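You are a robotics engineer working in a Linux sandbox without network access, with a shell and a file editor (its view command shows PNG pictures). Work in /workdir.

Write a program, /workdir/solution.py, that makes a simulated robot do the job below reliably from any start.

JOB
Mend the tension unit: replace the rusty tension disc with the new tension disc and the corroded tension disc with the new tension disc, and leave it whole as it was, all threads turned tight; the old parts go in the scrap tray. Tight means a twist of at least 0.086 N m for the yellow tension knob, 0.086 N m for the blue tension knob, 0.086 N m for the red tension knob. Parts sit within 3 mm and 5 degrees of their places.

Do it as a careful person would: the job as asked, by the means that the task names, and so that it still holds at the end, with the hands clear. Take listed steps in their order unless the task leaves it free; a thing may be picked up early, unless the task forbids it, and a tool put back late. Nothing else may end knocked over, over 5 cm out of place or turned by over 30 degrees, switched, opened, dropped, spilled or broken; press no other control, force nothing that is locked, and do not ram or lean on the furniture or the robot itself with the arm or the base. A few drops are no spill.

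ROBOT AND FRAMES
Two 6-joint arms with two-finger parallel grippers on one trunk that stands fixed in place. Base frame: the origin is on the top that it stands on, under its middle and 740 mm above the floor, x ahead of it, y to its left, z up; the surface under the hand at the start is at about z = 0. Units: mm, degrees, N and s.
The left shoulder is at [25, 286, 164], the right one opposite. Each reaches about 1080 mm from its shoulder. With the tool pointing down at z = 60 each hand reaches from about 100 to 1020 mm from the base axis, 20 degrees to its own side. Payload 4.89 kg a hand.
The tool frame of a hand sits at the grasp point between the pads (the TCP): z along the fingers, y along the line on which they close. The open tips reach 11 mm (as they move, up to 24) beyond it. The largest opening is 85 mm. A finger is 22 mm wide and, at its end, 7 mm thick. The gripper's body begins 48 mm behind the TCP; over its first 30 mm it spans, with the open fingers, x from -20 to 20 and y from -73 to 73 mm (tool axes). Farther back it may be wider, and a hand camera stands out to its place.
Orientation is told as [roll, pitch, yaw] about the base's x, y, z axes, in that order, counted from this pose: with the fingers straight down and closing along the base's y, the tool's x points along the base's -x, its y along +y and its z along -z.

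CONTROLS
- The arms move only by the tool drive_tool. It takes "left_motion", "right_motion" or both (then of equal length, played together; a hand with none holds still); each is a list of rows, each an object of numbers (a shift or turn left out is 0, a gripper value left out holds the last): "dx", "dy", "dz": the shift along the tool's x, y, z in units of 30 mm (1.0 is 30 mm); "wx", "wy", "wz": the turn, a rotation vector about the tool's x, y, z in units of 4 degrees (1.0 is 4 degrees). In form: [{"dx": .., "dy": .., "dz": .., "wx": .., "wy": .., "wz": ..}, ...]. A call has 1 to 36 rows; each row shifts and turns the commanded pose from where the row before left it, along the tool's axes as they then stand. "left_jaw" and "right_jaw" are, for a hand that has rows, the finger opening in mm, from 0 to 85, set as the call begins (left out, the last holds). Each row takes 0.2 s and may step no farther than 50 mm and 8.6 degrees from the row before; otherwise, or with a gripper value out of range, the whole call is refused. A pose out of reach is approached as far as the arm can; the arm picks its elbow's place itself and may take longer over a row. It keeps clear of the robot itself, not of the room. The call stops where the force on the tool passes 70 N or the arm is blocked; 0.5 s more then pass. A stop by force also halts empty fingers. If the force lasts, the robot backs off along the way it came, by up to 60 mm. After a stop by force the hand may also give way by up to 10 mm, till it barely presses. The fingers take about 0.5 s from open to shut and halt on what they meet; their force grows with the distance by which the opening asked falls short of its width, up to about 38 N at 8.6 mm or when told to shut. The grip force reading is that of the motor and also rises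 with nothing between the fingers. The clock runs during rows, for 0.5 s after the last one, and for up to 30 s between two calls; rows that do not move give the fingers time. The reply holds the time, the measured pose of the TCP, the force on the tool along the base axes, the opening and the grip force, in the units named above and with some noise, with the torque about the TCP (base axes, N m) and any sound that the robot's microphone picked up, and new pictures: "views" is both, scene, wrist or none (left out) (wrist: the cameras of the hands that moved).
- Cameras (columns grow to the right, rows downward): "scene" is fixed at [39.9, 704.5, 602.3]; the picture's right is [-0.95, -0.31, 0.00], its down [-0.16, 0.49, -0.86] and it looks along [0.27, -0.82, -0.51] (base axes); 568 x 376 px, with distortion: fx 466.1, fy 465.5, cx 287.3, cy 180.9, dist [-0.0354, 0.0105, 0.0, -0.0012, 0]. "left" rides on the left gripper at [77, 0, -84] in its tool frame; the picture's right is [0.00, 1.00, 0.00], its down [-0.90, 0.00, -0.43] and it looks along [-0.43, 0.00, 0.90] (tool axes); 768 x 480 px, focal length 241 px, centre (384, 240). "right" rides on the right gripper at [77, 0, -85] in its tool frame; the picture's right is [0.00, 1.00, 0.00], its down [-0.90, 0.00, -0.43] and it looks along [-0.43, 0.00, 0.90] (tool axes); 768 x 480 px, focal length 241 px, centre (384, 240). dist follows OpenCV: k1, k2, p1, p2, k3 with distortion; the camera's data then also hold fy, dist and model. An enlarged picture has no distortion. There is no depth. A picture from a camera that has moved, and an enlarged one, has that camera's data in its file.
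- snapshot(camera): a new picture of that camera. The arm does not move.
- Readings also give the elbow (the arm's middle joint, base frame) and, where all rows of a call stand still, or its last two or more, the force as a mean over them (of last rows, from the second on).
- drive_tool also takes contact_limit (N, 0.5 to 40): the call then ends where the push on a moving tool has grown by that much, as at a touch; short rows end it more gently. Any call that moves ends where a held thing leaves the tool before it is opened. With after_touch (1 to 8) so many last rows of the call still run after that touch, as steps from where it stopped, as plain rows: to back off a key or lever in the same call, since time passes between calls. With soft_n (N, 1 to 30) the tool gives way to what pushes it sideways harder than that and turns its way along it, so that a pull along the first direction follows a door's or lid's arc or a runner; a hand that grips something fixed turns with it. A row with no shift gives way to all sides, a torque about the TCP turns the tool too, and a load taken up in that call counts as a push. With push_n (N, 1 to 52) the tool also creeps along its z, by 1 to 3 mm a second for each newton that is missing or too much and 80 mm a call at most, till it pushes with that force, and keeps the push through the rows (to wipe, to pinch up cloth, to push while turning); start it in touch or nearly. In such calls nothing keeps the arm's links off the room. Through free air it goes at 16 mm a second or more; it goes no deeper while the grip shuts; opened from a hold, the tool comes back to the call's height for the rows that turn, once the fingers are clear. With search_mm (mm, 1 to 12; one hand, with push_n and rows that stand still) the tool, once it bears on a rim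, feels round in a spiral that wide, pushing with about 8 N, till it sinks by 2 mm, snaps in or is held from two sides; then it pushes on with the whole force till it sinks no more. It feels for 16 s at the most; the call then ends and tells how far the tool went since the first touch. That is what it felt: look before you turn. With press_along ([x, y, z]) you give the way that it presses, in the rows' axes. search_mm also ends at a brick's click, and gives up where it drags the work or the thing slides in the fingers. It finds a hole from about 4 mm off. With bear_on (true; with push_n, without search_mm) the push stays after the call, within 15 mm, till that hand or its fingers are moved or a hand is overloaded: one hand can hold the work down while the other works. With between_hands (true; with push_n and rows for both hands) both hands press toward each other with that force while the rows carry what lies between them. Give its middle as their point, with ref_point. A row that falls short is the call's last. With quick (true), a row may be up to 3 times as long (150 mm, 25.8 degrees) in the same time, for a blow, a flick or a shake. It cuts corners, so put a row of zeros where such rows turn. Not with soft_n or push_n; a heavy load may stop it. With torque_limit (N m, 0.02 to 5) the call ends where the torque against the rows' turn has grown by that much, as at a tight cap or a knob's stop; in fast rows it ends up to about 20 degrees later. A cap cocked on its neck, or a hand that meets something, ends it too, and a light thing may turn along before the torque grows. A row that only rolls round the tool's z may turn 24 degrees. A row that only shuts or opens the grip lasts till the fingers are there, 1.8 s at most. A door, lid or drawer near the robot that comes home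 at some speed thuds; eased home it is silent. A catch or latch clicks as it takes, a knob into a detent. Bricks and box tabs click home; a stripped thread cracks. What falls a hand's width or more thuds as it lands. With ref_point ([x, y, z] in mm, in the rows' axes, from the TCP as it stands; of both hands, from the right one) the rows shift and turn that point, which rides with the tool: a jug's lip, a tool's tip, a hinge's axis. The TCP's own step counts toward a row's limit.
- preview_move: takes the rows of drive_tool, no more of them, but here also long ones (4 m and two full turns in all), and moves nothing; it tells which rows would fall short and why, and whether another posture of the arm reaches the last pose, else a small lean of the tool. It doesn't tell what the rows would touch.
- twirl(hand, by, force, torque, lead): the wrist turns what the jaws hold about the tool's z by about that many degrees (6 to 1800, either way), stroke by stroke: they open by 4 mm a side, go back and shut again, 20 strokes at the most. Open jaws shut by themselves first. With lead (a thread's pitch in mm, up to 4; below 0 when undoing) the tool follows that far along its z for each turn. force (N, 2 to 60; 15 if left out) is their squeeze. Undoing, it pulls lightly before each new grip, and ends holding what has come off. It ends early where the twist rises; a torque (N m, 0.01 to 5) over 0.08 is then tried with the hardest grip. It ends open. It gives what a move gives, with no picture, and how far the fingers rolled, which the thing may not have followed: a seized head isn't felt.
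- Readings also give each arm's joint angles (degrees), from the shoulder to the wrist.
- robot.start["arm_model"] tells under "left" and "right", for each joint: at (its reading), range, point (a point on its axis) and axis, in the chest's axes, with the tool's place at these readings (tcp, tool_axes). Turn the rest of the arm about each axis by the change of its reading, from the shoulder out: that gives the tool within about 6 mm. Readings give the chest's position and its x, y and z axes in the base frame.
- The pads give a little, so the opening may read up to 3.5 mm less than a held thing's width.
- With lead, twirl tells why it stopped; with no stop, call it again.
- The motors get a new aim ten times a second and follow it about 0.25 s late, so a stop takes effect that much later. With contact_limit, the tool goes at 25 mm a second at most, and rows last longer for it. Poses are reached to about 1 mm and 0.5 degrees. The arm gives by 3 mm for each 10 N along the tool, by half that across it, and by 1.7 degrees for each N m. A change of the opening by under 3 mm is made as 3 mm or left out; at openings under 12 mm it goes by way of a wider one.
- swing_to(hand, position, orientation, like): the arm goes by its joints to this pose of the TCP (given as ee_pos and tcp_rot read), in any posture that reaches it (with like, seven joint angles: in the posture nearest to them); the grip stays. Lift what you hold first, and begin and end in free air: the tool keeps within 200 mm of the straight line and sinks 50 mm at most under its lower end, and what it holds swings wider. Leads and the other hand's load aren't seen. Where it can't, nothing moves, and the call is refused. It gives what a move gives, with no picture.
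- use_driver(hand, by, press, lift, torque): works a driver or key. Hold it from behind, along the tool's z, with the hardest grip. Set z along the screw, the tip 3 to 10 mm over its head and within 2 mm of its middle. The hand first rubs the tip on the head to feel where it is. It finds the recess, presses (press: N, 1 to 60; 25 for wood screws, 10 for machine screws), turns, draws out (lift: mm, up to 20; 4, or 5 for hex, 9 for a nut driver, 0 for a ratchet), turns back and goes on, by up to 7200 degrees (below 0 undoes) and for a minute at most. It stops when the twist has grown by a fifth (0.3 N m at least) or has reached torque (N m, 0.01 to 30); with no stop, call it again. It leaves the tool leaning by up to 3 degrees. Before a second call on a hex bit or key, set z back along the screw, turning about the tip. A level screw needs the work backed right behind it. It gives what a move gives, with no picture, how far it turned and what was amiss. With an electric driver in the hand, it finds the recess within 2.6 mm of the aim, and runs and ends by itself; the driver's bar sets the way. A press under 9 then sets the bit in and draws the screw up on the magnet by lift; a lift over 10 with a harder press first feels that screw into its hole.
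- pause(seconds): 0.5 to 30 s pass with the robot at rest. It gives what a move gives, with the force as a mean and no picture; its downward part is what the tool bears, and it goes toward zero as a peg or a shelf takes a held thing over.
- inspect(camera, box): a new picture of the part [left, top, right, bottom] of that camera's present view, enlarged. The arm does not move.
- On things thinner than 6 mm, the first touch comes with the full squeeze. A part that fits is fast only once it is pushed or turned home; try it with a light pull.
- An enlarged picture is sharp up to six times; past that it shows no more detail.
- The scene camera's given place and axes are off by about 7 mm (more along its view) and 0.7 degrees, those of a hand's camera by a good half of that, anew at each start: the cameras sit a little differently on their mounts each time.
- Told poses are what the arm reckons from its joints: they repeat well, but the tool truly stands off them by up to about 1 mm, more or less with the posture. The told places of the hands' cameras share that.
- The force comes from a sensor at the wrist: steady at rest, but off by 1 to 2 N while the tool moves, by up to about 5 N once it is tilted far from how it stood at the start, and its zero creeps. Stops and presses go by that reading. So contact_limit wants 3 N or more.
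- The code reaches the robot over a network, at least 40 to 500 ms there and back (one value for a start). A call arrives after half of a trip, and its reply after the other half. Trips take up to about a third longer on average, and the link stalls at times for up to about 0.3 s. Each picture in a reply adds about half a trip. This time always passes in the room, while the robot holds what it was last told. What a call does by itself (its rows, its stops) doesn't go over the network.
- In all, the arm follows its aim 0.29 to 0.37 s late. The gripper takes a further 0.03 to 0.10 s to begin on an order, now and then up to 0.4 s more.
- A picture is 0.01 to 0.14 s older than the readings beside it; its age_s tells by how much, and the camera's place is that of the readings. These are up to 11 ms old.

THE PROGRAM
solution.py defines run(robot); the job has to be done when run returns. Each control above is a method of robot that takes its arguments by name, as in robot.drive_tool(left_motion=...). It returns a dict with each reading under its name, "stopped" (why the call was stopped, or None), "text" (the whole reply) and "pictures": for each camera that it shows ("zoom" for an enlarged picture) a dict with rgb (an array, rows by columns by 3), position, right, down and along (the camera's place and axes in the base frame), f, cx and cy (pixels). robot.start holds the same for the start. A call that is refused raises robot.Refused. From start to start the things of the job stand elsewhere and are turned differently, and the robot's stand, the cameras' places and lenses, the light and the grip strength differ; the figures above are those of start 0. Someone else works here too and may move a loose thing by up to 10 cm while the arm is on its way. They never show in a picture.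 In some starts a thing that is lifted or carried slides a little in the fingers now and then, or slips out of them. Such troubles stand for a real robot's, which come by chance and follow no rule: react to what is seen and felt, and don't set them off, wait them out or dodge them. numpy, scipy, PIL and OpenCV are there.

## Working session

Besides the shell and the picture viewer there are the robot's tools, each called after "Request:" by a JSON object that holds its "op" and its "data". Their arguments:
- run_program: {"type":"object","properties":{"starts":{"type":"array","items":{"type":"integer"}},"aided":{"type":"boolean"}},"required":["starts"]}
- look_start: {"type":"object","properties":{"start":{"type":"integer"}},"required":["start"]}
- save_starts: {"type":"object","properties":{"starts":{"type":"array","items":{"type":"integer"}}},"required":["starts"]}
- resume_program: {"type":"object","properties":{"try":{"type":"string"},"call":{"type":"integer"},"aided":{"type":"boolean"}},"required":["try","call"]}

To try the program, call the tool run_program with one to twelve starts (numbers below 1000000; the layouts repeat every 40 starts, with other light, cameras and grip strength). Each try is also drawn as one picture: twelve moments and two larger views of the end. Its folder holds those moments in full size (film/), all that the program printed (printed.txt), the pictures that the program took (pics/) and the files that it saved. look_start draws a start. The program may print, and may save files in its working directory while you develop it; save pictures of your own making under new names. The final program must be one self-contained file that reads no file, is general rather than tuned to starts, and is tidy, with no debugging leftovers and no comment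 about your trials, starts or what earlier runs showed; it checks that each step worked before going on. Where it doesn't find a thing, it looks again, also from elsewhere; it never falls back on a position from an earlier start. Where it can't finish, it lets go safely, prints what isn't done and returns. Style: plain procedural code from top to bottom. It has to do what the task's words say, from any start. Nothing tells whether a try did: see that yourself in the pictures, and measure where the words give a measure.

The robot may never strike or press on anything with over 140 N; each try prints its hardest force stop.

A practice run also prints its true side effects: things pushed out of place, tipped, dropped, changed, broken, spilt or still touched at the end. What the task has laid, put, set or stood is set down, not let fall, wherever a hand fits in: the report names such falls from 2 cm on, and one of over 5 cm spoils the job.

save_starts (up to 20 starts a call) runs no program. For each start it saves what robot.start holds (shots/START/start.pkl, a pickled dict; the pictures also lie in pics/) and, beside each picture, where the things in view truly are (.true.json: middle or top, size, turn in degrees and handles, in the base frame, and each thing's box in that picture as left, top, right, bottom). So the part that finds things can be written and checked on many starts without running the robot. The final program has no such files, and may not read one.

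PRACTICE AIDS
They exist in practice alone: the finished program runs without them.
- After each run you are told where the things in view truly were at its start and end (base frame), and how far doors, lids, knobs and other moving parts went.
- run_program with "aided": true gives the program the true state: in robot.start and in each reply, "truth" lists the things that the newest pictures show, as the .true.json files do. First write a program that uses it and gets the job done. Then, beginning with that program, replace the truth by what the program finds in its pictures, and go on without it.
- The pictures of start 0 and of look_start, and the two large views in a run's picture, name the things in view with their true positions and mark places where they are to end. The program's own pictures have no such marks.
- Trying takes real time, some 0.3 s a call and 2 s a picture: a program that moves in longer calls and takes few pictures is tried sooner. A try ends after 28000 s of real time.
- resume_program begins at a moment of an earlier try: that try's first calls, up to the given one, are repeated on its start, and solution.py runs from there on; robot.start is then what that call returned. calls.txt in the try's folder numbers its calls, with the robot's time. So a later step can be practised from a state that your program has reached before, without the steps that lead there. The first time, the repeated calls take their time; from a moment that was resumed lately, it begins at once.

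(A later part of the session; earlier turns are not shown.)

Request:
{"op": "run_program", "data": {"starts": [32,35,40,41,42,43,44,45,46,47,78,79], "aided": true}}

```text
start 32: the program ran to its end; ended at 1282 s after 762 calls; force stops 0; side effects: none; picture: runs/026_start32/film.png
truly, at the start (base frame, mm): tension disc middle [320.0, -210.0, 23.0], turned -90.0 degrees; tension disc middle [220.0, 25.0, 59.0], turned -90.0 degrees; tension disc middle [220.0, -40.0, 59.0], turned -90.0 degrees; tension disc middle [320.0, -280.0, 23.0], turned -90.0 degrees; tension disc middle [220.0, -105.0, 59.0], turned -90.0 degrees; yellow tension knob middle [220.0, 25.0, 87.0], turned -90.0 degrees; blue tension knob middle [220.0, -40.0, 87.0], turned -90.0 degrees; red tension knob middle [220.0, -105.0, 87.0], turned -90.0 degrees; tray top [240.0, 175.0, 13.0], turned 0.0 degrees; tension unit leaflet middle [516.0, -89.0, 133.0], turned -91.0 degrees
truly, at the end (base frame, mm): tension disc middle [219.0, 25.0, 55.0], turned -91.0 degrees; tension disc middle [219.0, 25.0, 59.0], turned -91.0 degrees; tension disc middle [219.0, -40.0, 59.0], turned -90.0 degrees; tension disc middle [219.0, -105.0, 55.0], turned -90.0 degrees; tension disc middle [219.0, -105.0, 59.0], turned -90.0 degrees; tension spring middle [220.0, -104.0, 70.0], turned -90.0 degrees; yellow tension knob middle [219.0, 25.0, 87.0], turned 123.0 degrees; blue tension knob middle [219.0, -40.0, 87.0], turned -93.0 degrees; red tension knob middle [219.0, -105.0, 87.0], turned 139.0 degrees; rusty tension disc middle [276.0, 176.0, 15.0], turned -90.0 degrees; corroded tension disc middle [236.0, 176.0, 15.0], turned -90.0 degrees; tray top [240.0, 175.0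, 13.0], turned 0.0 degrees; tension bracket middle [219.0, -40.0, 50.0], turned -90.0 degrees; repair board middle [260.0, -40.0, 15.0], turned -90.0 degrees; scrap tray middle [240.0, 175.0, 20.0], turned 0.0 degrees; tension unit leaflet middle [516.0, -89.0, 133.0], turned -91.0 degrees
The rusty disc lies in the scrap tray.
The yellow knob holds a twist of 0.17 N m.
The corroded disc lies in the scrap tray.
The red knob holds a twist of 0.17 N m.
The blue knob holds a twist of 0.17 N m.
The tension unit is mended.

start 35: the program ran to its end; ended at 1329 s after 683 calls; force stops 0; side effects: none; picture: runs/026_start35/film.png
truly, at the start (base frame, mm): tension disc middle [320.0, -160.0, 23.0], turned -90.0 degrees; tension disc middle [220.0, 75.0, 59.0], turned -90.0 degrees; tension spring middle [220.0, 75.0, 70.0], turned -90.0 degrees; tension disc middle [220.0, 10.0, 55.0], turned -90.0 degrees; tension disc middle [220.0, 10.0, 59.0], turned -90.0 degrees; tension spring middle [220.0, 10.0, 70.0], turned -90.0 degrees; tension disc middle [320.0, -230.0, 23.0], turned -90.0 degrees; tension disc middle [220.0, -55.0, 59.0], turned -90.0 degrees; tension spring middle [220.0, -55.0, 70.0], turned -90.0 degrees; yellow tension knob middle [220.0, 75.0, 87.0], turned -90.0 degrees; blue tension knob middle [220.0, 10.0, 87.0], turned -90.0 degrees; red tension knob middle [220.0, -55.0, 87.0], turned -90.0 degrees; rusty tension disc middle [220.0, 75.0, 55.0], turned -90.0 degrees; corroded tension disc middle [220.0, -55.0, 55.0], turned -90.0 degrees; tray top [240.0, 225.0, 13.0], turned 0.0 degrees; tension unit leaflet middle [526.0, 0.0, 133.0], turned -91.0 degrees
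truly, at the end (base frame, mm): tension disc middle [220.0, 75.0, 55.0], turned -90.0 degrees; tension disc middle [220.0, 75.0, 59.0], turned -90.0 degrees; tension spring middle [221.0, 75.0, 70.0], turned -90.0 degrees; tension disc middle [220.0, 10.0, 55.0], turned -90.0 degrees; tension disc middle [220.0, 10.0, 59.0], turned -90.0 degrees; tension spring middle [220.0, 10.0, 70.0], turned -90.0 degrees; tension disc middle [220.0, -55.0, 55.0], turned -90.0 degrees; tension disc middle [220.0, -55.0, 59.0], turned -90.0 degrees; tension spring middle [221.0, -55.0, 70.0], turned -88.0 degrees; yellow tension knob middle [220.0, 75.0, 87.0], turned 125.0 degrees; blue tension knob middle [220.0, 10.0, 87.0], turned -91.0 degrees; red tension knob middle [220.0, -55.0, 87.0], turned 130.0 degrees; rusty tension disc middle [278.0, 225.0, 15.0], turned -90.0 degrees; corroded tension disc middle [239.0, 225.0, 15.0], turned -90.0 degrees; tray top [240.0, 225.0, 13.0], turned 0.0 degrees; tension bracket middle [220.0, 10.0, 50.0], turned -90.0 degrees
The rusty disc lies in the scrap tray.
The yellow knob holds a twist of 0.17 N m.
The corroded disc lies in the scrap tray.
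Looking again: the red knob is not where it was.
The red knob holds a twist of 0.17 N m.
The blue knob holds a twist of 0.17 N m.
The tension unit is mended.

start 40: the program ran to its end; ended at 1119 s after 668 calls; force stops 0; side effects: none; picture: runs/026_start40/film.png
truly, at the start (base frame, mm): tension disc middle [320.0, -160.0, 23.0], turned -90.0 degrees; tension disc middle [220.0, 75.0, 59.0], turned -90.0 degrees; tension spring middle [220.0, 75.0, 70.0], turned -90.0 degrees; tension disc middle [220.0, 10.0, 55.0], turned -90.0 degrees; tension disc middle [220.0, 10.0, 59.0], turned -90.0 degrees; tension spring middle [220.0, 10.0, 70.0], turned -90.0 degrees; tension disc middle [320.0, -230.0, 23.0], turned -90.0 degrees; tension disc middle [220.0, -55.0, 59.0], turned -90.0 degrees; tension spring middle [220.0, -55.0, 70.0], turned -90.0 degrees; yellow tension knob middle [220.0, 75.0, 87.0], turned -90.0 degrees; blue tension knob middle [220.0, 10.0, 87.0], turned -90.0 degrees; red tension knob middle [220.0, -55.0, 87.0], turned -90.0 degrees; rusty tension disc middle [220.0, 75.0, 55.0], turned -90.0 degrees; tray top [240.0, 225.0, 13.0], turned 0.0 degrees; tension unit leaflet middle [536.0, 122.0, 133.0], turned -94.0 degrees
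truly, at the end (base frame, mm): tension disc middle [220.0, 75.0, 55.0], turned -90.0 degrees; tension disc middle [220.0, 75.0, 59.0], turned -91.0 degrees; tension spring middle [221.0, 75.0, 70.0], turned -90.0 degrees; tension disc middle [220.0, 10.0, 55.0], turned -90.0 degrees; tension disc middle [220.0, 10.0, 59.0], turned -90.0 degrees; tension spring middle [220.0, 10.0, 70.0], turned -90.0 degrees; tension disc middle [220.0, -55.0, 55.0], turned -90.0 degrees; tension disc middle [220.0, -55.0, 59.0], turned -90.0 degrees; tension spring middle [221.0, -55.0, 70.0], turned -90.0 degrees; yellow tension knob middle [220.0, 75.0, 87.0], turned 122.0 degrees; blue tension knob middle [220.0, 10.0, 87.0], turned -93.0 degrees; red tension knob middle [220.0, -55.0, 87.0], turned 136.0 degrees; rusty tension disc middle [278.0, 226.0, 15.0], turned -90.0 degrees; corroded tension disc middle [238.0, 225.0, 15.0], turned -90.0 degrees; tray top [240.0, 225.0, 13.0], turned 0.0 degrees; tension bracket middle [220.0, 10.0, 50.0], turned -90.0 degrees
The rusty disc lies in the scrap tray.
The yellow knob holds a twist of 0.17 N m.
The corroded disc lies in the scrap tray.
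The red knob holds a twist of 0.17 N m.
The blue knob holds a twist of 0.17 N m.
The tension unit is mended.

start 41: the program ran to its end; ended at 1294 s after 700 calls; force stops 0; side effects: none; picture: runs/026_start41/film.png
truly, at the start (base frame, mm): tension disc middle [420.0, -210.0, 23.0], turned -90.0 degrees; tension disc middle [320.0, 25.0, 59.0], turned -90.0 degrees; tension spring middle [320.0, 25.0, 70.0], turned -90.0 degrees; tension disc middle [320.0, -40.0, 55.0], turned -90.0 degrees; tension disc middle [320.0, -40.0, 59.0], turned -90.0 degrees; tension spring middle [320.0, -40.0, 70.0], turned -90.0 degrees; tension disc middle [420.0, -280.0, 23.0], turned -90.0 degrees; tension disc middle [320.0, -105.0, 59.0], turned -90.0 degrees; tension spring middle [320.0, -105.0, 70.0], turned -90.0 degrees; yellow tension knob middle [320.0, 25.0, 87.0], turned -90.0 degrees; blue tension knob middle [320.0, -40.0, 87.0], turned -90.0 degrees; red tension knob middle [320.0, -105.0, 87.0], turned -90.0 degrees; rusty tension disc middle [320.0, 25.0, 55.0], turned -90.0 degrees; corroded tension disc middle [320.0, -105.0, 55.0], turned -90.0 degrees; tray top [340.0, 175.0, 13.0], turned 0.0 degrees; tension unit leaflet middle [631.0, 27.0, 133.0], turned -91.0 degrees
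truly, at the end (base frame, mm): tension disc middle [320.0, 25.0, 55.0], turned -92.0 degrees; tension disc middle [320.0, 25.0, 59.0], turned -90.0 degrees; tension spring middle [321.0, 25.0, 70.0], turned -90.0 degrees; tension disc middle [320.0, -40.0, 55.0], turned -90.0 degrees; tension disc middle [320.0, -40.0, 59.0], turned -90.0 degrees; tension spring middle [320.0, -40.0, 70.0], turned -90.0 degrees; tension disc middle [320.0, -105.0, 55.0], turned -90.0 degrees; tension disc middle [321.0, -105.0, 59.0], turned -90.0 degrees; tension spring middle [321.0, -105.0, 70.0], turned -90.0 degrees; yellow tension knob middle [321.0, 25.0, 87.0], turned 137.0 degrees; blue tension knob middle [320.0, -40.0, 87.0], turned -93.0 degrees; red tension knob middle [320.0, -105.0, 87.0], turned 143.0 degrees; rusty tension disc middle [377.0, 176.0, 15.0], turned -90.0 degrees; corroded tension disc middle [337.0, 176.0, 15.0], turned -90.0 degrees; tray top [340.0, 175.0, 13.0], turned 0.0 degrees; tension bracket middle [320.0, -40.0, 50.0], turned -90.0 degrees
The rusty disc lies in the scrap tray.
The yellow knob holds a twist of 0.17 N m.
The corroded disc lies in the scrap tray.
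The red knob holds a twist of 0.17 N m.
The blue knob holds a twist of 0.17 N m.
The tension unit is mended.

start 42: the program ran to its end; ended at 1363 s after 691 calls; force stops 0; side effects: none; picture: runs/026_start42/film.png
truly, at the start (base frame, mm): tension disc middle [420.0, -110.0, 23.0], turned -90.0 degrees; tension disc middle [320.0, 125.0, 59.0], turned -90.0 degrees; tension spring middle [320.0, 125.0, 70.0], turned -90.0 degrees; tension disc middle [320.0, 60.0, 55.0], turned -90.0 degrees; tension disc middle [320.0, 60.0, 59.0], turned -90.0 degrees; tension spring middle [320.0, 60.0, 70.0], turned -90.0 degrees; tension disc middle [420.0, -180.0, 23.0], turned -90.0 degrees; tension disc middle [320.0, -5.0, 59.0], turned -90.0 degrees; tension spring middle [320.0, -5.0, 70.0], turned -90.0 degrees; yellow tension knob middle [320.0, 125.0, 87.0], turned -90.0 degrees; blue tension knob middle [320.0, 60.0, 87.0], turned -90.0 degrees; red tension knob middle [320.0, -5.0, 87.0], turned -90.0 degrees; rusty tension disc middle [320.0, 125.0, 55.0], turned -90.0 degrees; corroded tension disc middle [320.0, -5.0, 55.0], turned -90.0 degrees; tray top [340.0, 275.0, 13.0], turned 0.0 degrees; tension unit leaflet middle [627.0, -17.0, 133.0], turned -87.0 degrees
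truly, at the end (base frame, mm): tension disc middle [320.0, 126.0, 55.0], turned -90.0 degrees; tension disc middle [320.0, 125.0, 59.0], turned -90.0 degrees; tension spring middle [321.0, 126.0, 70.0], turned -90.0 degrees; tension disc middle [320.0, 61.0, 55.0], turned -90.0 degrees; tension disc middle [320.0, 61.0, 59.0], turned -90.0 degrees; tension spring middle [320.0, 61.0, 70.0], turned -90.0 degrees; tension disc middle [320.0, -4.0, 55.0], turned -90.0 degrees; tension disc middle [320.0, -4.0, 59.0], turned -90.0 degrees; tension spring middle [320.0, -5.0, 70.0], turned -90.0 degrees; yellow tension knob middle [320.0, 126.0, 87.0], turned 129.0 degrees; blue tension knob middle [320.0, 61.0, 87.0], turned -95.0 degrees; red tension knob middle [320.0, -4.0, 87.0], turned 141.0 degrees; rusty tension disc middle [378.0, 276.0, 15.0], turned -90.0 degrees; corroded tension disc middle [339.0, 276.0, 15.0], turned -90.0 degrees; tray top [340.0, 275.0, 13.0], turned 0.0 degrees; tension bracket middle [320.0, 61.0, 50.0], turned -90.0 degrees
The rusty disc lies in the scrap tray.
The yellow knob holds a twist of 0.17 N m.
The corroded disc lies in the scrap tray.
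The red knob holds a twist of 0.17 N m.
The blue knob holds a twist of 0.17 N m.
The tension unit is mended.

start 43: the program ran to its end; ended at 1360 s after 679 calls; force stops 0; side effects: none; picture: runs/026_start43/film.png
truly, at the start (base frame, mm): tension disc middle [420.0, -110.0, 23.0], turned -90.0 degrees; tension disc middle [320.0, 125.0, 59.0], turned -90.0 degrees; tension spring middle [320.0, 125.0, 70.0], turned -90.0 degrees; tension disc middle [320.0, 60.0, 55.0], turned -90.0 degrees; tension disc middle [320.0, 60.0, 59.0], turned -90.0 degrees; tension spring middle [320.0, 60.0, 70.0], turned -90.0 degrees; tension disc middle [420.0, -180.0, 23.0], turned -90.0 degrees; tension disc middle [320.0, -5.0, 59.0], turned -90.0 degrees; tension spring middle [320.0, -5.0, 70.0], turned -90.0 degrees; yellow tension knob middle [320.0, 125.0, 87.0], turned -90.0 degrees; blue tension knob middle [320.0, 60.0, 87.0], turned -90.0 degrees; red tension knob middle [320.0, -5.0, 87.0], turned -90.0 degrees; rusty tension disc middle [320.0, 125.0, 55.0], turned -90.0 degrees; corroded tension disc middle [320.0, -5.0, 55.0], turned -90.0 degrees; tray top [340.0, 275.0, 13.0], turned 0.0 degrees; tension unit leaflet middle [632.0, 130.0, 133.0], turned -89.0 degrees
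truly, at the end (base frame, mm): tension disc middle [320.0, 124.0, 55.0], turned -90.0 degrees; tension disc middle [320.0, 124.0, 59.0], turned -90.0 degrees; tension spring middle [320.0, 124.0, 70.0], turned -90.0 degrees; tension disc middle [320.0, 59.0, 55.0], turned -90.0 degrees; tension disc middle [320.0, 59.0, 59.0], turned -90.0 degrees; tension spring middle [320.0, 59.0, 70.0], turned -90.0 degrees; tension disc middle [320.0, -6.0, 55.0], turned -90.0 degrees; tension disc middle [320.0, -5.0, 59.0], turned -89.0 degrees; tension spring middle [320.0, -6.0, 70.0], turned -90.0 degrees; yellow tension knob middle [320.0, 124.0, 87.0], turned 132.0 degrees; blue tension knob middle [320.0, 59.0, 87.0], turned -92.0 degrees; red tension knob middle [320.0, -6.0, 87.0], turned 136.0 degrees; rusty tension disc middle [377.0, 275.0, 15.0], turned -90.0 degrees; corroded tension disc middle [340.0, 275.0, 15.0], turned -90.0 degrees; tray top [340.0, 275.0, 13.0], turned 0.0 degrees; tension bracket middle [320.0, 59.0, 50.0], turned -90.0 degrees
The rusty disc lies in the scrap tray.
The yellow knob holds a twist of 0.17 N m.
The corroded disc lies in the scrap tray.
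The red knob holds a twist of 0.17 N m.
The blue knob holds a twist of 0.17 N m.
The tension unit is mended.

start 44: the program ran to its end; ended at 1121 s after 680 calls; force stops 0; side effects: none; picture: runs/026_start44/film.png
truly, at the start (base frame, mm): tension disc middle [370.0, -210.0, 23.0], turned -90.0 degrees; tension disc middle [270.0, 25.0, 59.0], turned -90.0 degrees; tension spring middle [270.0, 25.0, 70.0], turned -90.0 degrees; tension disc middle [270.0, -40.0, 55.0], turned -90.0 degrees; tension disc middle [270.0, -40.0, 59.0], turned -90.0 degrees; tension spring middle [270.0, -40.0, 70.0], turned -90.0 degrees; tension disc middle [370.0, -280.0, 23.0], turned -90.0 degrees; tension disc middle [270.0, -105.0, 59.0], turned -90.0 degrees; tension spring middle [270.0, -105.0, 70.0], turned -90.0 degrees; yellow tension knob middle [270.0, 25.0, 87.0], turned -90.0 degrees; blue tension knob middle [270.0, -40.0, 87.0], turned -90.0 degrees; red tension knob middle [270.0, -105.0, 87.0], turned -90.0 degrees; rusty tension disc middle [270.0, 25.0, 55.0], turned -90.0 degrees; corroded tension disc middle [270.0, -105.0, 55.0], turned -90.0 degrees; tray top [290.0, 175.0, 13.0], turned 0.0 degrees; tension unit leaflet middle [584.0, 41.0, 133.0], turned -89.0 degrees
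truly, at the end (base frame, mm): tension disc middle [270.0, 25.0, 55.0], turned -90.0 degrees; tension disc middle [270.0, 25.0, 59.0], turned -90.0 degrees; tension spring middle [270.0, 25.0, 70.0], turned -90.0 degrees; tension disc middle [270.0, -41.0, 55.0], turned -90.0 degrees; tension disc middle [270.0, -41.0, 59.0], turned -90.0 degrees; tension spring middle [270.0, -41.0, 70.0], turned -90.0 degrees; tension disc middle [270.0, -105.0, 55.0], turned -90.0 degrees; tension disc middle [271.0, -105.0, 59.0], turned -90.0 degrees; tension spring middle [271.0, -105.0, 70.0], turned -90.0 degrees; yellow tension knob middle [270.0, 24.0, 87.0], turned 132.0 degrees; blue tension knob middle [270.0, -41.0, 87.0], turned -92.0 degrees; red tension knob middle [270.0, -106.0, 87.0], turned 146.0 degrees; rusty tension disc middle [326.0, 174.0, 15.0], turned -90.0 degrees; corroded tension disc middle [286.0, 175.0, 15.0], turned -90.0 degrees; tray top [290.0, 175.0, 13.0], turned 0.0 degrees; tension bracket middle [270.0, -41.0, 50.0], turned -90.0 degrees
The rusty disc lies in the scrap tray.
The yellow knob holds a twist of 0.17 N m.
The corroded disc lies in the scrap tray.
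The red knob holds a twist of 0.17 N m.
The blue knob holds a twist of 0.17 N m.
The tension unit is mended.

start 45: the program ran to its end; ended at 1326 s after 743 calls; force stops 0; side effects: none; picture: runs/026_start45/film.png
truly, at the start (base frame, mm): tension disc middle [370.0, -210.0, 23.0], turned -90.0 degrees; tension disc middle [270.0, 25.0, 59.0], turned -90.0 degrees; tension spring middle [270.0, 25.0, 70.0], turned -90.0 degrees; tension disc middle [270.0, -40.0, 59.0], turned -90.0 degrees; tension spring middle [270.0, -40.0, 70.0], turned -90.0 degrees; tension disc middle [370.0, -280.0, 23.0], turned -90.0 degrees; tension disc middle [270.0, -105.0, 59.0], turned -90.0 degrees; tension spring middle [270.0, -105.0, 70.0], turned -90.0 degrees; yellow tension knob middle [270.0, 25.0, 87.0], turned -90.0 degrees; blue tension knob middle [270.0, -40.0, 87.0], turned -90.0 degrees; red tension knob middle [270.0, -105.0, 87.0], turned -90.0 degrees; rusty tension disc middle [270.0, 25.0, 55.0], turned -90.0 degrees; tray top [290.0, 175.0, 13.0], turned 0.0 degrees; tension unit leaflet middle [584.0, -61.0, 133.0], turned -86.0 degrees; repair board middle [310.0, -40.0, 15.0], turned -90.0 degrees; scrap tray middle [290.0, 175.0, 20.0], turned 0.0 degrees
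truly, at the end (base frame, mm): tension disc middle [270.0, 26.0, 55.0], turned -90.0 degrees; tension disc middle [270.0, 26.0, 59.0], turned -90.0 degrees; tension spring middle [271.0, 26.0, 70.0], turned -90.0 degrees; tension disc middle [270.0, -39.0, 59.0], turned -90.0 degrees; tension spring middle [270.0, -39.0, 70.0], turned -90.0 degrees; tension disc middle [270.0, -104.0, 55.0], turned -90.0 degrees; tension disc middle [270.0, -105.0, 59.0], turned -95.0 degrees; tension spring middle [271.0, -104.0, 70.0], turned -90.0 degrees; yellow tension knob middle [270.0, 26.0, 87.0], turned 130.0 degrees; blue tension knob middle [270.0, -39.0, 87.0], turned -95.0 degrees; red tension knob middle [270.0, -104.0, 87.0], turned 144.0 degrees; rusty tension disc middle [327.0, 175.0, 15.0], turned -90.0 degrees; corroded tension disc middle [290.0, 176.0, 15.0], turned -90.0 degrees; tray top [290.0, 175.0, 13.0], turned 0.0 degrees; tension bracket middle [270.0, -39.0, 50.0], turned -90.0 degrees; repair board middle [310.0, -40.0, 15.0], turned -90.0 degrees
The rusty disc lies in the scrap tray.
The yellow knob holds a twist of 0.17 N m.
The corroded disc lies in the scrap tray.
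The red knob holds a twist of 0.17 N m.
The blue knob holds a twist of 0.17 N m.
The tension unit is mended.

start 46: the program ran to its end; ended at 1149 s after 688 calls; force stops 0; side effects: none; picture: runs/026_start46/film.png
truly, at the start (base frame, mm): tension disc middle [320.0, -160.0, 23.0], turned -90.0 degrees; tension disc middle [220.0, 75.0, 59.0], turned -90.0 degrees; tension spring middle [220.0, 75.0, 70.0], turned -90.0 degrees; tension disc middle [220.0, 10.0, 55.0], turned -90.0 degrees; tension disc middle [220.0, 10.0, 59.0], turned -90.0 degrees; tension spring middle [220.0, 10.0, 70.0], turned -90.0 degrees; tension disc middle [320.0, -230.0, 23.0], turned -90.0 degrees; tension disc middle [220.0, -55.0, 59.0], turned -90.0 degrees; tension spring middle [220.0, -55.0, 70.0], turned -90.0 degrees; yellow tension knob middle [220.0, 75.0, 87.0], turned -90.0 degrees; blue tension knob middle [220.0, 10.0, 87.0], turned -90.0 degrees; red tension knob middle [220.0, -55.0, 87.0], turned -90.0 degrees; rusty tension disc middle [220.0, 75.0, 55.0], turned -90.0 degrees; corroded tension disc middle [220.0, -55.0, 55.0], turned -90.0 degrees; tray top [240.0, 225.0, 13.0], turned 0.0 degrees; tension unit leaflet middle [541.0, 21.0, 133.0], turned -90.0 degrees
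truly, at the end (base frame, mm): tension disc middle [220.0, 75.0, 55.0], turned -90.0 degrees; tension disc middle [220.0, 75.0, 59.0], turned -90.0 degrees; tension spring middle [220.0, 75.0, 70.0], turned -90.0 degrees; tension disc middle [220.0, 10.0, 55.0], turned -90.0 degrees; tension disc middle [220.0, 10.0, 59.0], turned -90.0 degrees; tension spring middle [220.0, 10.0, 70.0], turned -90.0 degrees; tension disc middle [220.0, -56.0, 55.0], turned -90.0 degrees; tension disc middle [220.0, -56.0, 59.0], turned -90.0 degrees; tension spring middle [220.0, -55.0, 70.0], turned -90.0 degrees; yellow tension knob middle [220.0, 75.0, 87.0], turned 125.0 degrees; blue tension knob middle [220.0, 10.0, 87.0], turned -92.0 degrees; red tension knob middle [220.0, -55.0, 87.0], turned 137.0 degrees; rusty tension disc middle [278.0, 225.0, 15.0], turned -90.0 degrees; corroded tension disc middle [239.0, 225.0, 15.0], turned -90.0 degrees; tray top [240.0, 225.0, 13.0], turned 0.0 degrees; tension bracket middle [220.0, 10.0, 50.0], turned -90.0 degrees
The rusty disc lies in the scrap tray.
The yellow knob holds a twist of 0.17 N m.
The corroded disc lies in the scrap tray.
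The red knob holds a twist of 0.17 N m.
The blue knob holds a twist of 0.17 N m.
The tension unit is mended.

start 47: the program ran to its end; ended at 1143 s after 687 calls; force stops 0; side effects: none; picture: runs/026_start47/film.png
truly, at the start (base frame, mm): tension disc middle [370.0, -160.0, 23.0], turned -90.0 degrees; tension disc middle [270.0, 75.0, 59.0], turned -90.0 degrees; tension spring middle [270.0, 75.0, 70.0], turned -90.0 degrees; tension disc middle [270.0, 10.0, 55.0], turned -90.0 degrees; tension disc middle [270.0, 10.0, 59.0], turned -90.0 degrees; tension spring middle [270.0, 10.0, 70.0], turned -90.0 degrees; tension disc middle [370.0, -230.0, 23.0], turned -90.0 degrees; tension disc middle [270.0, -55.0, 59.0], turned -90.0 degrees; tension spring middle [270.0, -55.0, 70.0], turned -90.0 degrees; yellow tension knob middle [270.0, 75.0, 87.0], turned -90.0 degrees; blue tension knob middle [270.0, 10.0, 87.0], turned -90.0 degrees; red tension knob middle [270.0, -55.0, 87.0], turned -90.0 degrees; rusty tension disc middle [270.0, 75.0, 55.0], turned -90.0 degrees; corroded tension disc middle [270.0, -55.0, 55.0], turned -90.0 degrees; tray top [290.0, 225.0, 13.0], turned 0.0 degrees; tension unit leaflet middle [585.0, 36.0, 133.0], turned -91.0 degrees
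truly, at the end (base frame, mm): tension disc middle [270.0, 74.0, 55.0], turned -90.0 degrees; tension disc middle [270.0, 75.0, 59.0], turned -90.0 degrees; tension spring middle [270.0, 75.0, 70.0], turned -90.0 degrees; tension disc middle [270.0, 10.0, 55.0], turned -90.0 degrees; tension disc middle [270.0, 10.0, 59.0], turned -90.0 degrees; tension spring middle [270.0, 10.0, 70.0], turned -90.0 degrees; tension disc middle [270.0, -55.0, 55.0], turned -90.0 degrees; tension disc middle [269.0, -55.0, 59.0], turned -90.0 degrees; tension spring middle [270.0, -55.0, 70.0], turned -90.0 degrees; yellow tension knob middle [270.0, 75.0, 87.0], turned 127.0 degrees; blue tension knob middle [270.0, 10.0, 87.0], turned -92.0 degrees; red tension knob middle [270.0, -55.0, 87.0], turned 140.0 degrees; rusty tension disc middle [327.0, 225.0, 15.0], turned -90.0 degrees; corroded tension disc middle [290.0, 225.0, 15.0], turned -90.0 degrees; tray top [290.0, 225.0, 13.0], turned 0.0 degrees; tension bracket middle [270.0, 10.0, 50.0], turned -90.0 degrees
The rusty disc lies in the scrap tray.
The yellow knob holds a twist of 0.17 N m.
The corroded disc lies in the scrap tray.
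The red knob holds a twist of 0.17 N m.
The blue knob holds a twist of 0.17 N m.
The tension unit is mended.

start 78: the program ran to its end; ended at 1150 s after 707 calls; force stops 0; side effects: none; picture: runs/026_start78/film.png
truly, at the start (base frame, mm): tension disc middle [320.0, -160.0, 23.0], turned -90.0 degrees; tension disc middle [220.0, 75.0, 59.0], turned -90.0 degrees; tension spring middle [220.0, 75.0, 70.0], turned -90.0 degrees; tension disc middle [220.0, 10.0, 59.0], turned -90.0 degrees; tension spring middle [220.0, 10.0, 70.0], turned -90.0 degrees; tension disc middle [320.0, -230.0, 23.0], turned -90.0 degrees; tension disc middle [220.0, -55.0, 59.0], turned -90.0 degrees; tension spring middle [220.0, -55.0, 70.0], turned -90.0 degrees; yellow tension knob middle [220.0, 75.0, 87.0], turned -90.0 degrees; blue tension knob middle [220.0, 10.0, 87.0], turned -90.0 degrees; red tension knob middle [220.0, -55.0, 87.0], turned -90.0 degrees; rusty tension disc middle [220.0, 75.0, 55.0], turned -90.0 degrees; tray top [240.0, 225.0, 13.0], turned 0.0 degrees; tension unit leaflet middle [525.0, 60.0, 133.0], turned -91.0 degrees; scrap tray middle [240.0, 225.0, 20.0], turned 0.0 degrees
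truly, at the end (base frame, mm): tension disc middle [219.0, 75.0, 55.0], turned -91.0 degrees; tension disc middle [220.0, 75.0, 59.0], turned -91.0 degrees; tension spring middle [220.0, 75.0, 70.0], turned -90.0 degrees; tension disc middle [219.0, 10.0, 59.0], turned -90.0 degrees; tension spring middle [219.0, 10.0, 70.0], turned -90.0 degrees; tension disc middle [219.0, -55.0, 55.0], turned -90.0 degrees; tension disc middle [220.0, -55.0, 59.0], turned -91.0 degrees; tension spring middle [220.0, -55.0, 70.0], turned -92.0 degrees; yellow tension knob middle [219.0, 75.0, 87.0], turned 124.0 degrees; blue tension knob middle [219.0, 10.0, 87.0], turned -95.0 degrees; red tension knob middle [219.0, -55.0, 87.0], turned 130.0 degrees; rusty tension disc middle [276.0, 225.0, 15.0], turned -90.0 degrees; corroded tension disc middle [238.0, 226.0, 15.0], turned -90.0 degrees; tray top [240.0, 225.0, 13.0], turned 0.0 degrees; tension bracket middle [219.0, 10.0, 50.0], turned -90.0 degrees; repair board middle [260.0, 10.0, 15.0], turned -90.0 degrees
The rusty disc lies in the scrap tray.
The yellow knob holds a twist of 0.17 N m.
The corroded disc lies in the scrap tray.
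Looking again: the red post's spring is not where it was.
The red knob holds a twist of 0.17 N m.
The blue knob holds a twist of 0.17 N m.
The tension unit is mended.

start 79: the program ran to its end; ended at 1132 s after 682 calls; force stops 0; side effects: none; picture: runs/026_start79/film.png
truly, at the start (base frame, mm): tension disc middle [370.0, -210.0, 23.0], turned -90.0 degrees; tension disc middle [270.0, 25.0, 59.0], turned -90.0 degrees; tension spring middle [270.0, 25.0, 70.0], turned -90.0 degrees; tension disc middle [270.0, -40.0, 55.0], turned -90.0 degrees; tension disc middle [270.0, -40.0, 59.0], turned -90.0 degrees; tension spring middle [270.0, -40.0, 70.0], turned -90.0 degrees; tension disc middle [370.0, -280.0, 23.0], turned -90.0 degrees; tension disc middle [270.0, -105.0, 59.0], turned -90.0 degrees; tension spring middle [270.0, -105.0, 70.0], turned -90.0 degrees; yellow tension knob middle [270.0, 25.0, 87.0], turned -90.0 degrees; blue tension knob middle [270.0, -40.0, 87.0], turned -90.0 degrees; red tension knob middle [270.0, -105.0, 87.0], turned -90.0 degrees; rusty tension disc middle [270.0, 25.0, 55.0], turned -90.0 degrees; corroded tension disc middle [270.0, -105.0, 55.0], turned -90.0 degrees; tray top [290.0, 175.0, 13.0], turned 0.0 degrees; tension unit leaflet middle [587.0, -70.0, 133.0], turned -91.0 degrees
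truly, at the end (base frame, mm): tension disc middle [271.0, 26.0, 55.0], turned -90.0 degrees; tension disc middle [271.0, 25.0, 59.0], turned -91.0 degrees; tension spring middle [271.0, 25.0, 70.0], turned -90.0 degrees; tension disc middle [270.0, -40.0, 55.0], turned -90.0 degrees; tension disc middle [270.0, -40.0, 59.0], turned -90.0 degrees; tension spring middle [270.0, -40.0, 70.0], turned -90.0 degrees; tension disc middle [271.0, -104.0, 55.0], turned -90.0 degrees; tension disc middle [271.0, -105.0, 59.0], turned -90.0 degrees; tension spring middle [271.0, -105.0, 70.0], turned -90.0 degrees; yellow tension knob middle [270.0, 25.0, 87.0], turned 131.0 degrees; blue tension knob middle [270.0, -40.0, 87.0], turned -92.0 degrees; red tension knob middle [270.0, -105.0, 87.0], turned 142.0 degrees; rusty tension disc middle [328.0, 176.0, 15.0], turned -90.0 degrees; corroded tension disc middle [289.0, 176.0, 15.0], turned -90.0 degrees; tray top [290.0, 175.0, 13.0], turned 0.0 degrees; tension bracket middle [270.0, -40.0, 50.0], turned -90.0 degrees
The rusty disc lies in the scrap tray.
The yellow knob holds a twist of 0.17 N m.
The corroded disc lies in the scrap tray.
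The red knob holds a twist of 0.17 N m.
The blue knob holds a twist of 0.17 N m.
The tension unit is mended.
```

View /workdir/runs/026_start32/film.png

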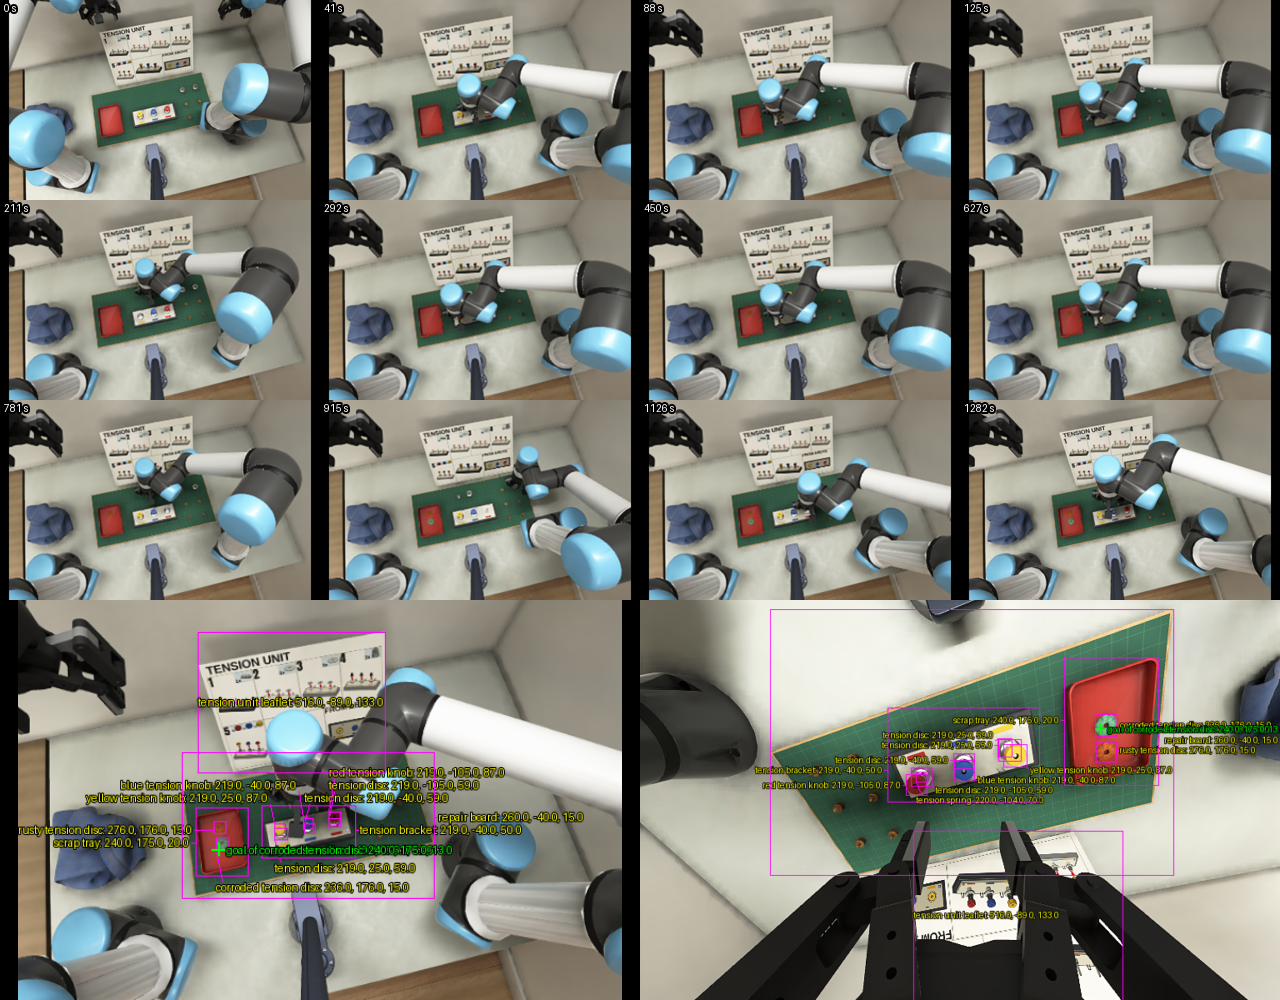

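```bash
cd /workdir && cat t_drops.py && for d in runs/026_*; do echo $d $(grep -c "^ *! " $d/log.txt) $(grep -c SOUND $d/log.txt) $(grep -c "> thread_on" $d/log.txt) $(grep -c "> follow_unit" $d/log.txt); done; grep -h "^ *! " runs/026_*/log.txt | cut -c1-150; cat x7.py
```

```text
import re,sys,glob,pickle,numpy as np
def truthname(n):
    return 'tension spring' if 'spring' in n else n.split()[0]+' tension knob' if 'knob' in n else n.split()[0]+' tension disc' if n.split()[0] in('rusty','corroded') else 'tension disc'
for d in sorted(glob.glob(f'runs/{sys.argv[1]}_start*'),key=lambda d:int(d.split('start')[1])):
    L=[l.strip() for l in open(d+'/log.txt')]
    try: V=pickle.load(open(d+'/views.pkl','rb'))
    except Exception: V={}
    for i,l in enumerate(L):
        m=re.match(r'''! (\w+) Lost\(.the (.*) has slipped''',l)
        if not m or re.match(r'! \w+ Lost',L[i-1]): continue
        forced=[x for x in L[i-3:i] if x.startswith('FORCED')]
        dot=[x for x in L[i-2:i] if x.startswith('.')]
        n=int(re.search(r'#(\d+)',dot[-1]).group(1)) if dot else 0
        res='?';k=0
        for x in L[i+1:]:
            if x.startswith('> pinpoint'): k+=1
            if x.startswith('> pick') or x.startswith('! find_again'): res=re.sub(r'.*top=(\[.*?\]), axis=(\[.*?\]).*',r'\1\2',x)[:50].replace(' ',''); break
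        tr=''
        if res.startswith('['):
            top=np.array(eval(res.split(']')[0]+']')); 
            c=[t for v in sorted(V) if v>n for t in (V[v]['truth'] or []) if t['name']==truthname(m.group(2)) and v<n+40]
            if c:
                t=min(c,key=lambda t:np.linalg.norm(np.subtract(t['centre'],top))); tr='%s t%d'%(str([int(a) for a in t['centre']]).replace(' ',''),t.get('tilt',-1))
        print(d.split('start')[1].ljust(3),('F'+forced[0].split('[')[1].replace(' ','',1).replace(']','')) if forced else 'REAL '+(dot[-1].split('[')[1].split(']')[0] if dot else ''),m.group(1)[:5],m.group(2).replace(" post's",'')[-14:],'#%d'%n,'k%d'%k,res,tr)
runs/026_start32 0 0 8 6
runs/026_start35 1 0 8 4
runs/026_start40 0 0 8 4
runs/026_start41 0 0 8 3
runs/026_start42 0 0 8 3
runs/026_start43 0 0 8 3
runs/026_start44 0 0 8 3
runs/026_start45 0 0 8 6
runs/026_start46 0 0 8 3
runs/026_start47 0 0 8 3
runs/026_start78 1 0 8 4
runs/026_start79 0 0 8 4
  ! pick Lost('the red knob is not where it was')
  ! pick Lost("the red post's spring is not where it was")

# forced drops
_D=SimpleNamespace(rows=None,rng=None)
_drive=drive; _transfer=transfer
def drive(rows, hand="right", **options):
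    if hand=='right' and S.held and _D.rows is not None and not options:
        if _D.rows>=len(rows): _D.rows-=len(rows)
        else:
            k,part,_D.rows=_D.rows,S.held,None
            if k: _drive(rows[:k])
            _p('FORCED DROP',part.name,unit_frame(pose()[0]).round(),pose()[0][2])
            S.reading=S.robot.drive_tool(right_motion=rows[k:k+2]+[row()],right_jaw=part.grip+7)
            S.aim['right']=pose()
            return _drive([row()]*2,right_jaw=KINDS[part.kind].width-9)
    return _drive(rows,hand,**options)
def transfer(part,deliver):
    if _D.rng is None: _D.rng=np.random.default_rng(int(abs(S.robot.start['right_ee_pos'][0])*1000))
    _D.rows=int(_D.rng.integers(1,17)) if _D.rng.random()<(0.7 if part.kind=='spring' else 0.3) else None
    _transfer(part,deliver)
    _D.rows=None

# unit pushes and a stale tray
_transfer5=transfer; _tray_in=tray_in; _scrap=scrap
_U=SimpleNamespace(n=0,when=None,stale=False,mode=None)
def tray_in(view):
    t=_tray_in(view)
    if t and _U.stale:
        _U.stale=False; t.place=t.place+[85,0,0]; _p('TEST stale tray')
    return t
def scrap(part):
    _U.stale=_U.mode=='push' and S.scrapped==0 and not getattr(_U,'did',0); _U.did=1
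    _scrap(part)
def transfer(part,deliver):
    if _U.mode is None:
        r=_U.rng=np.random.default_rng(int(abs(S.robot.start['right_ee_pos'][1])*1000))
        _U.mode='push' if r.random()<0.35 else 'drop'; _U.when=[int(r.integers(1,8)),int(r.integers(9,16))]; _p('MODE',_U.mode,_U.when)
    if _U.mode=='drop': return _transfer5(part,deliver)
    if _U.n in _U.when and not S.held:
        r=_U.rng; x=r.uniform(-15,15); d=r.uniform(6,35)
        _p('TEST push',round(x),round(d))
        go_over(from_unit(x,128,0),S.high,upright(90),opening=0)
        if not feel_down(S.mat+38,step=4):
            glide(from_unit(x,118-d,S.mat+38),step=3); glide(from_unit(x,126-d,S.mat+38),step=3)
        rise()
    _U.n+=1
    _transfer(part,deliver)
```

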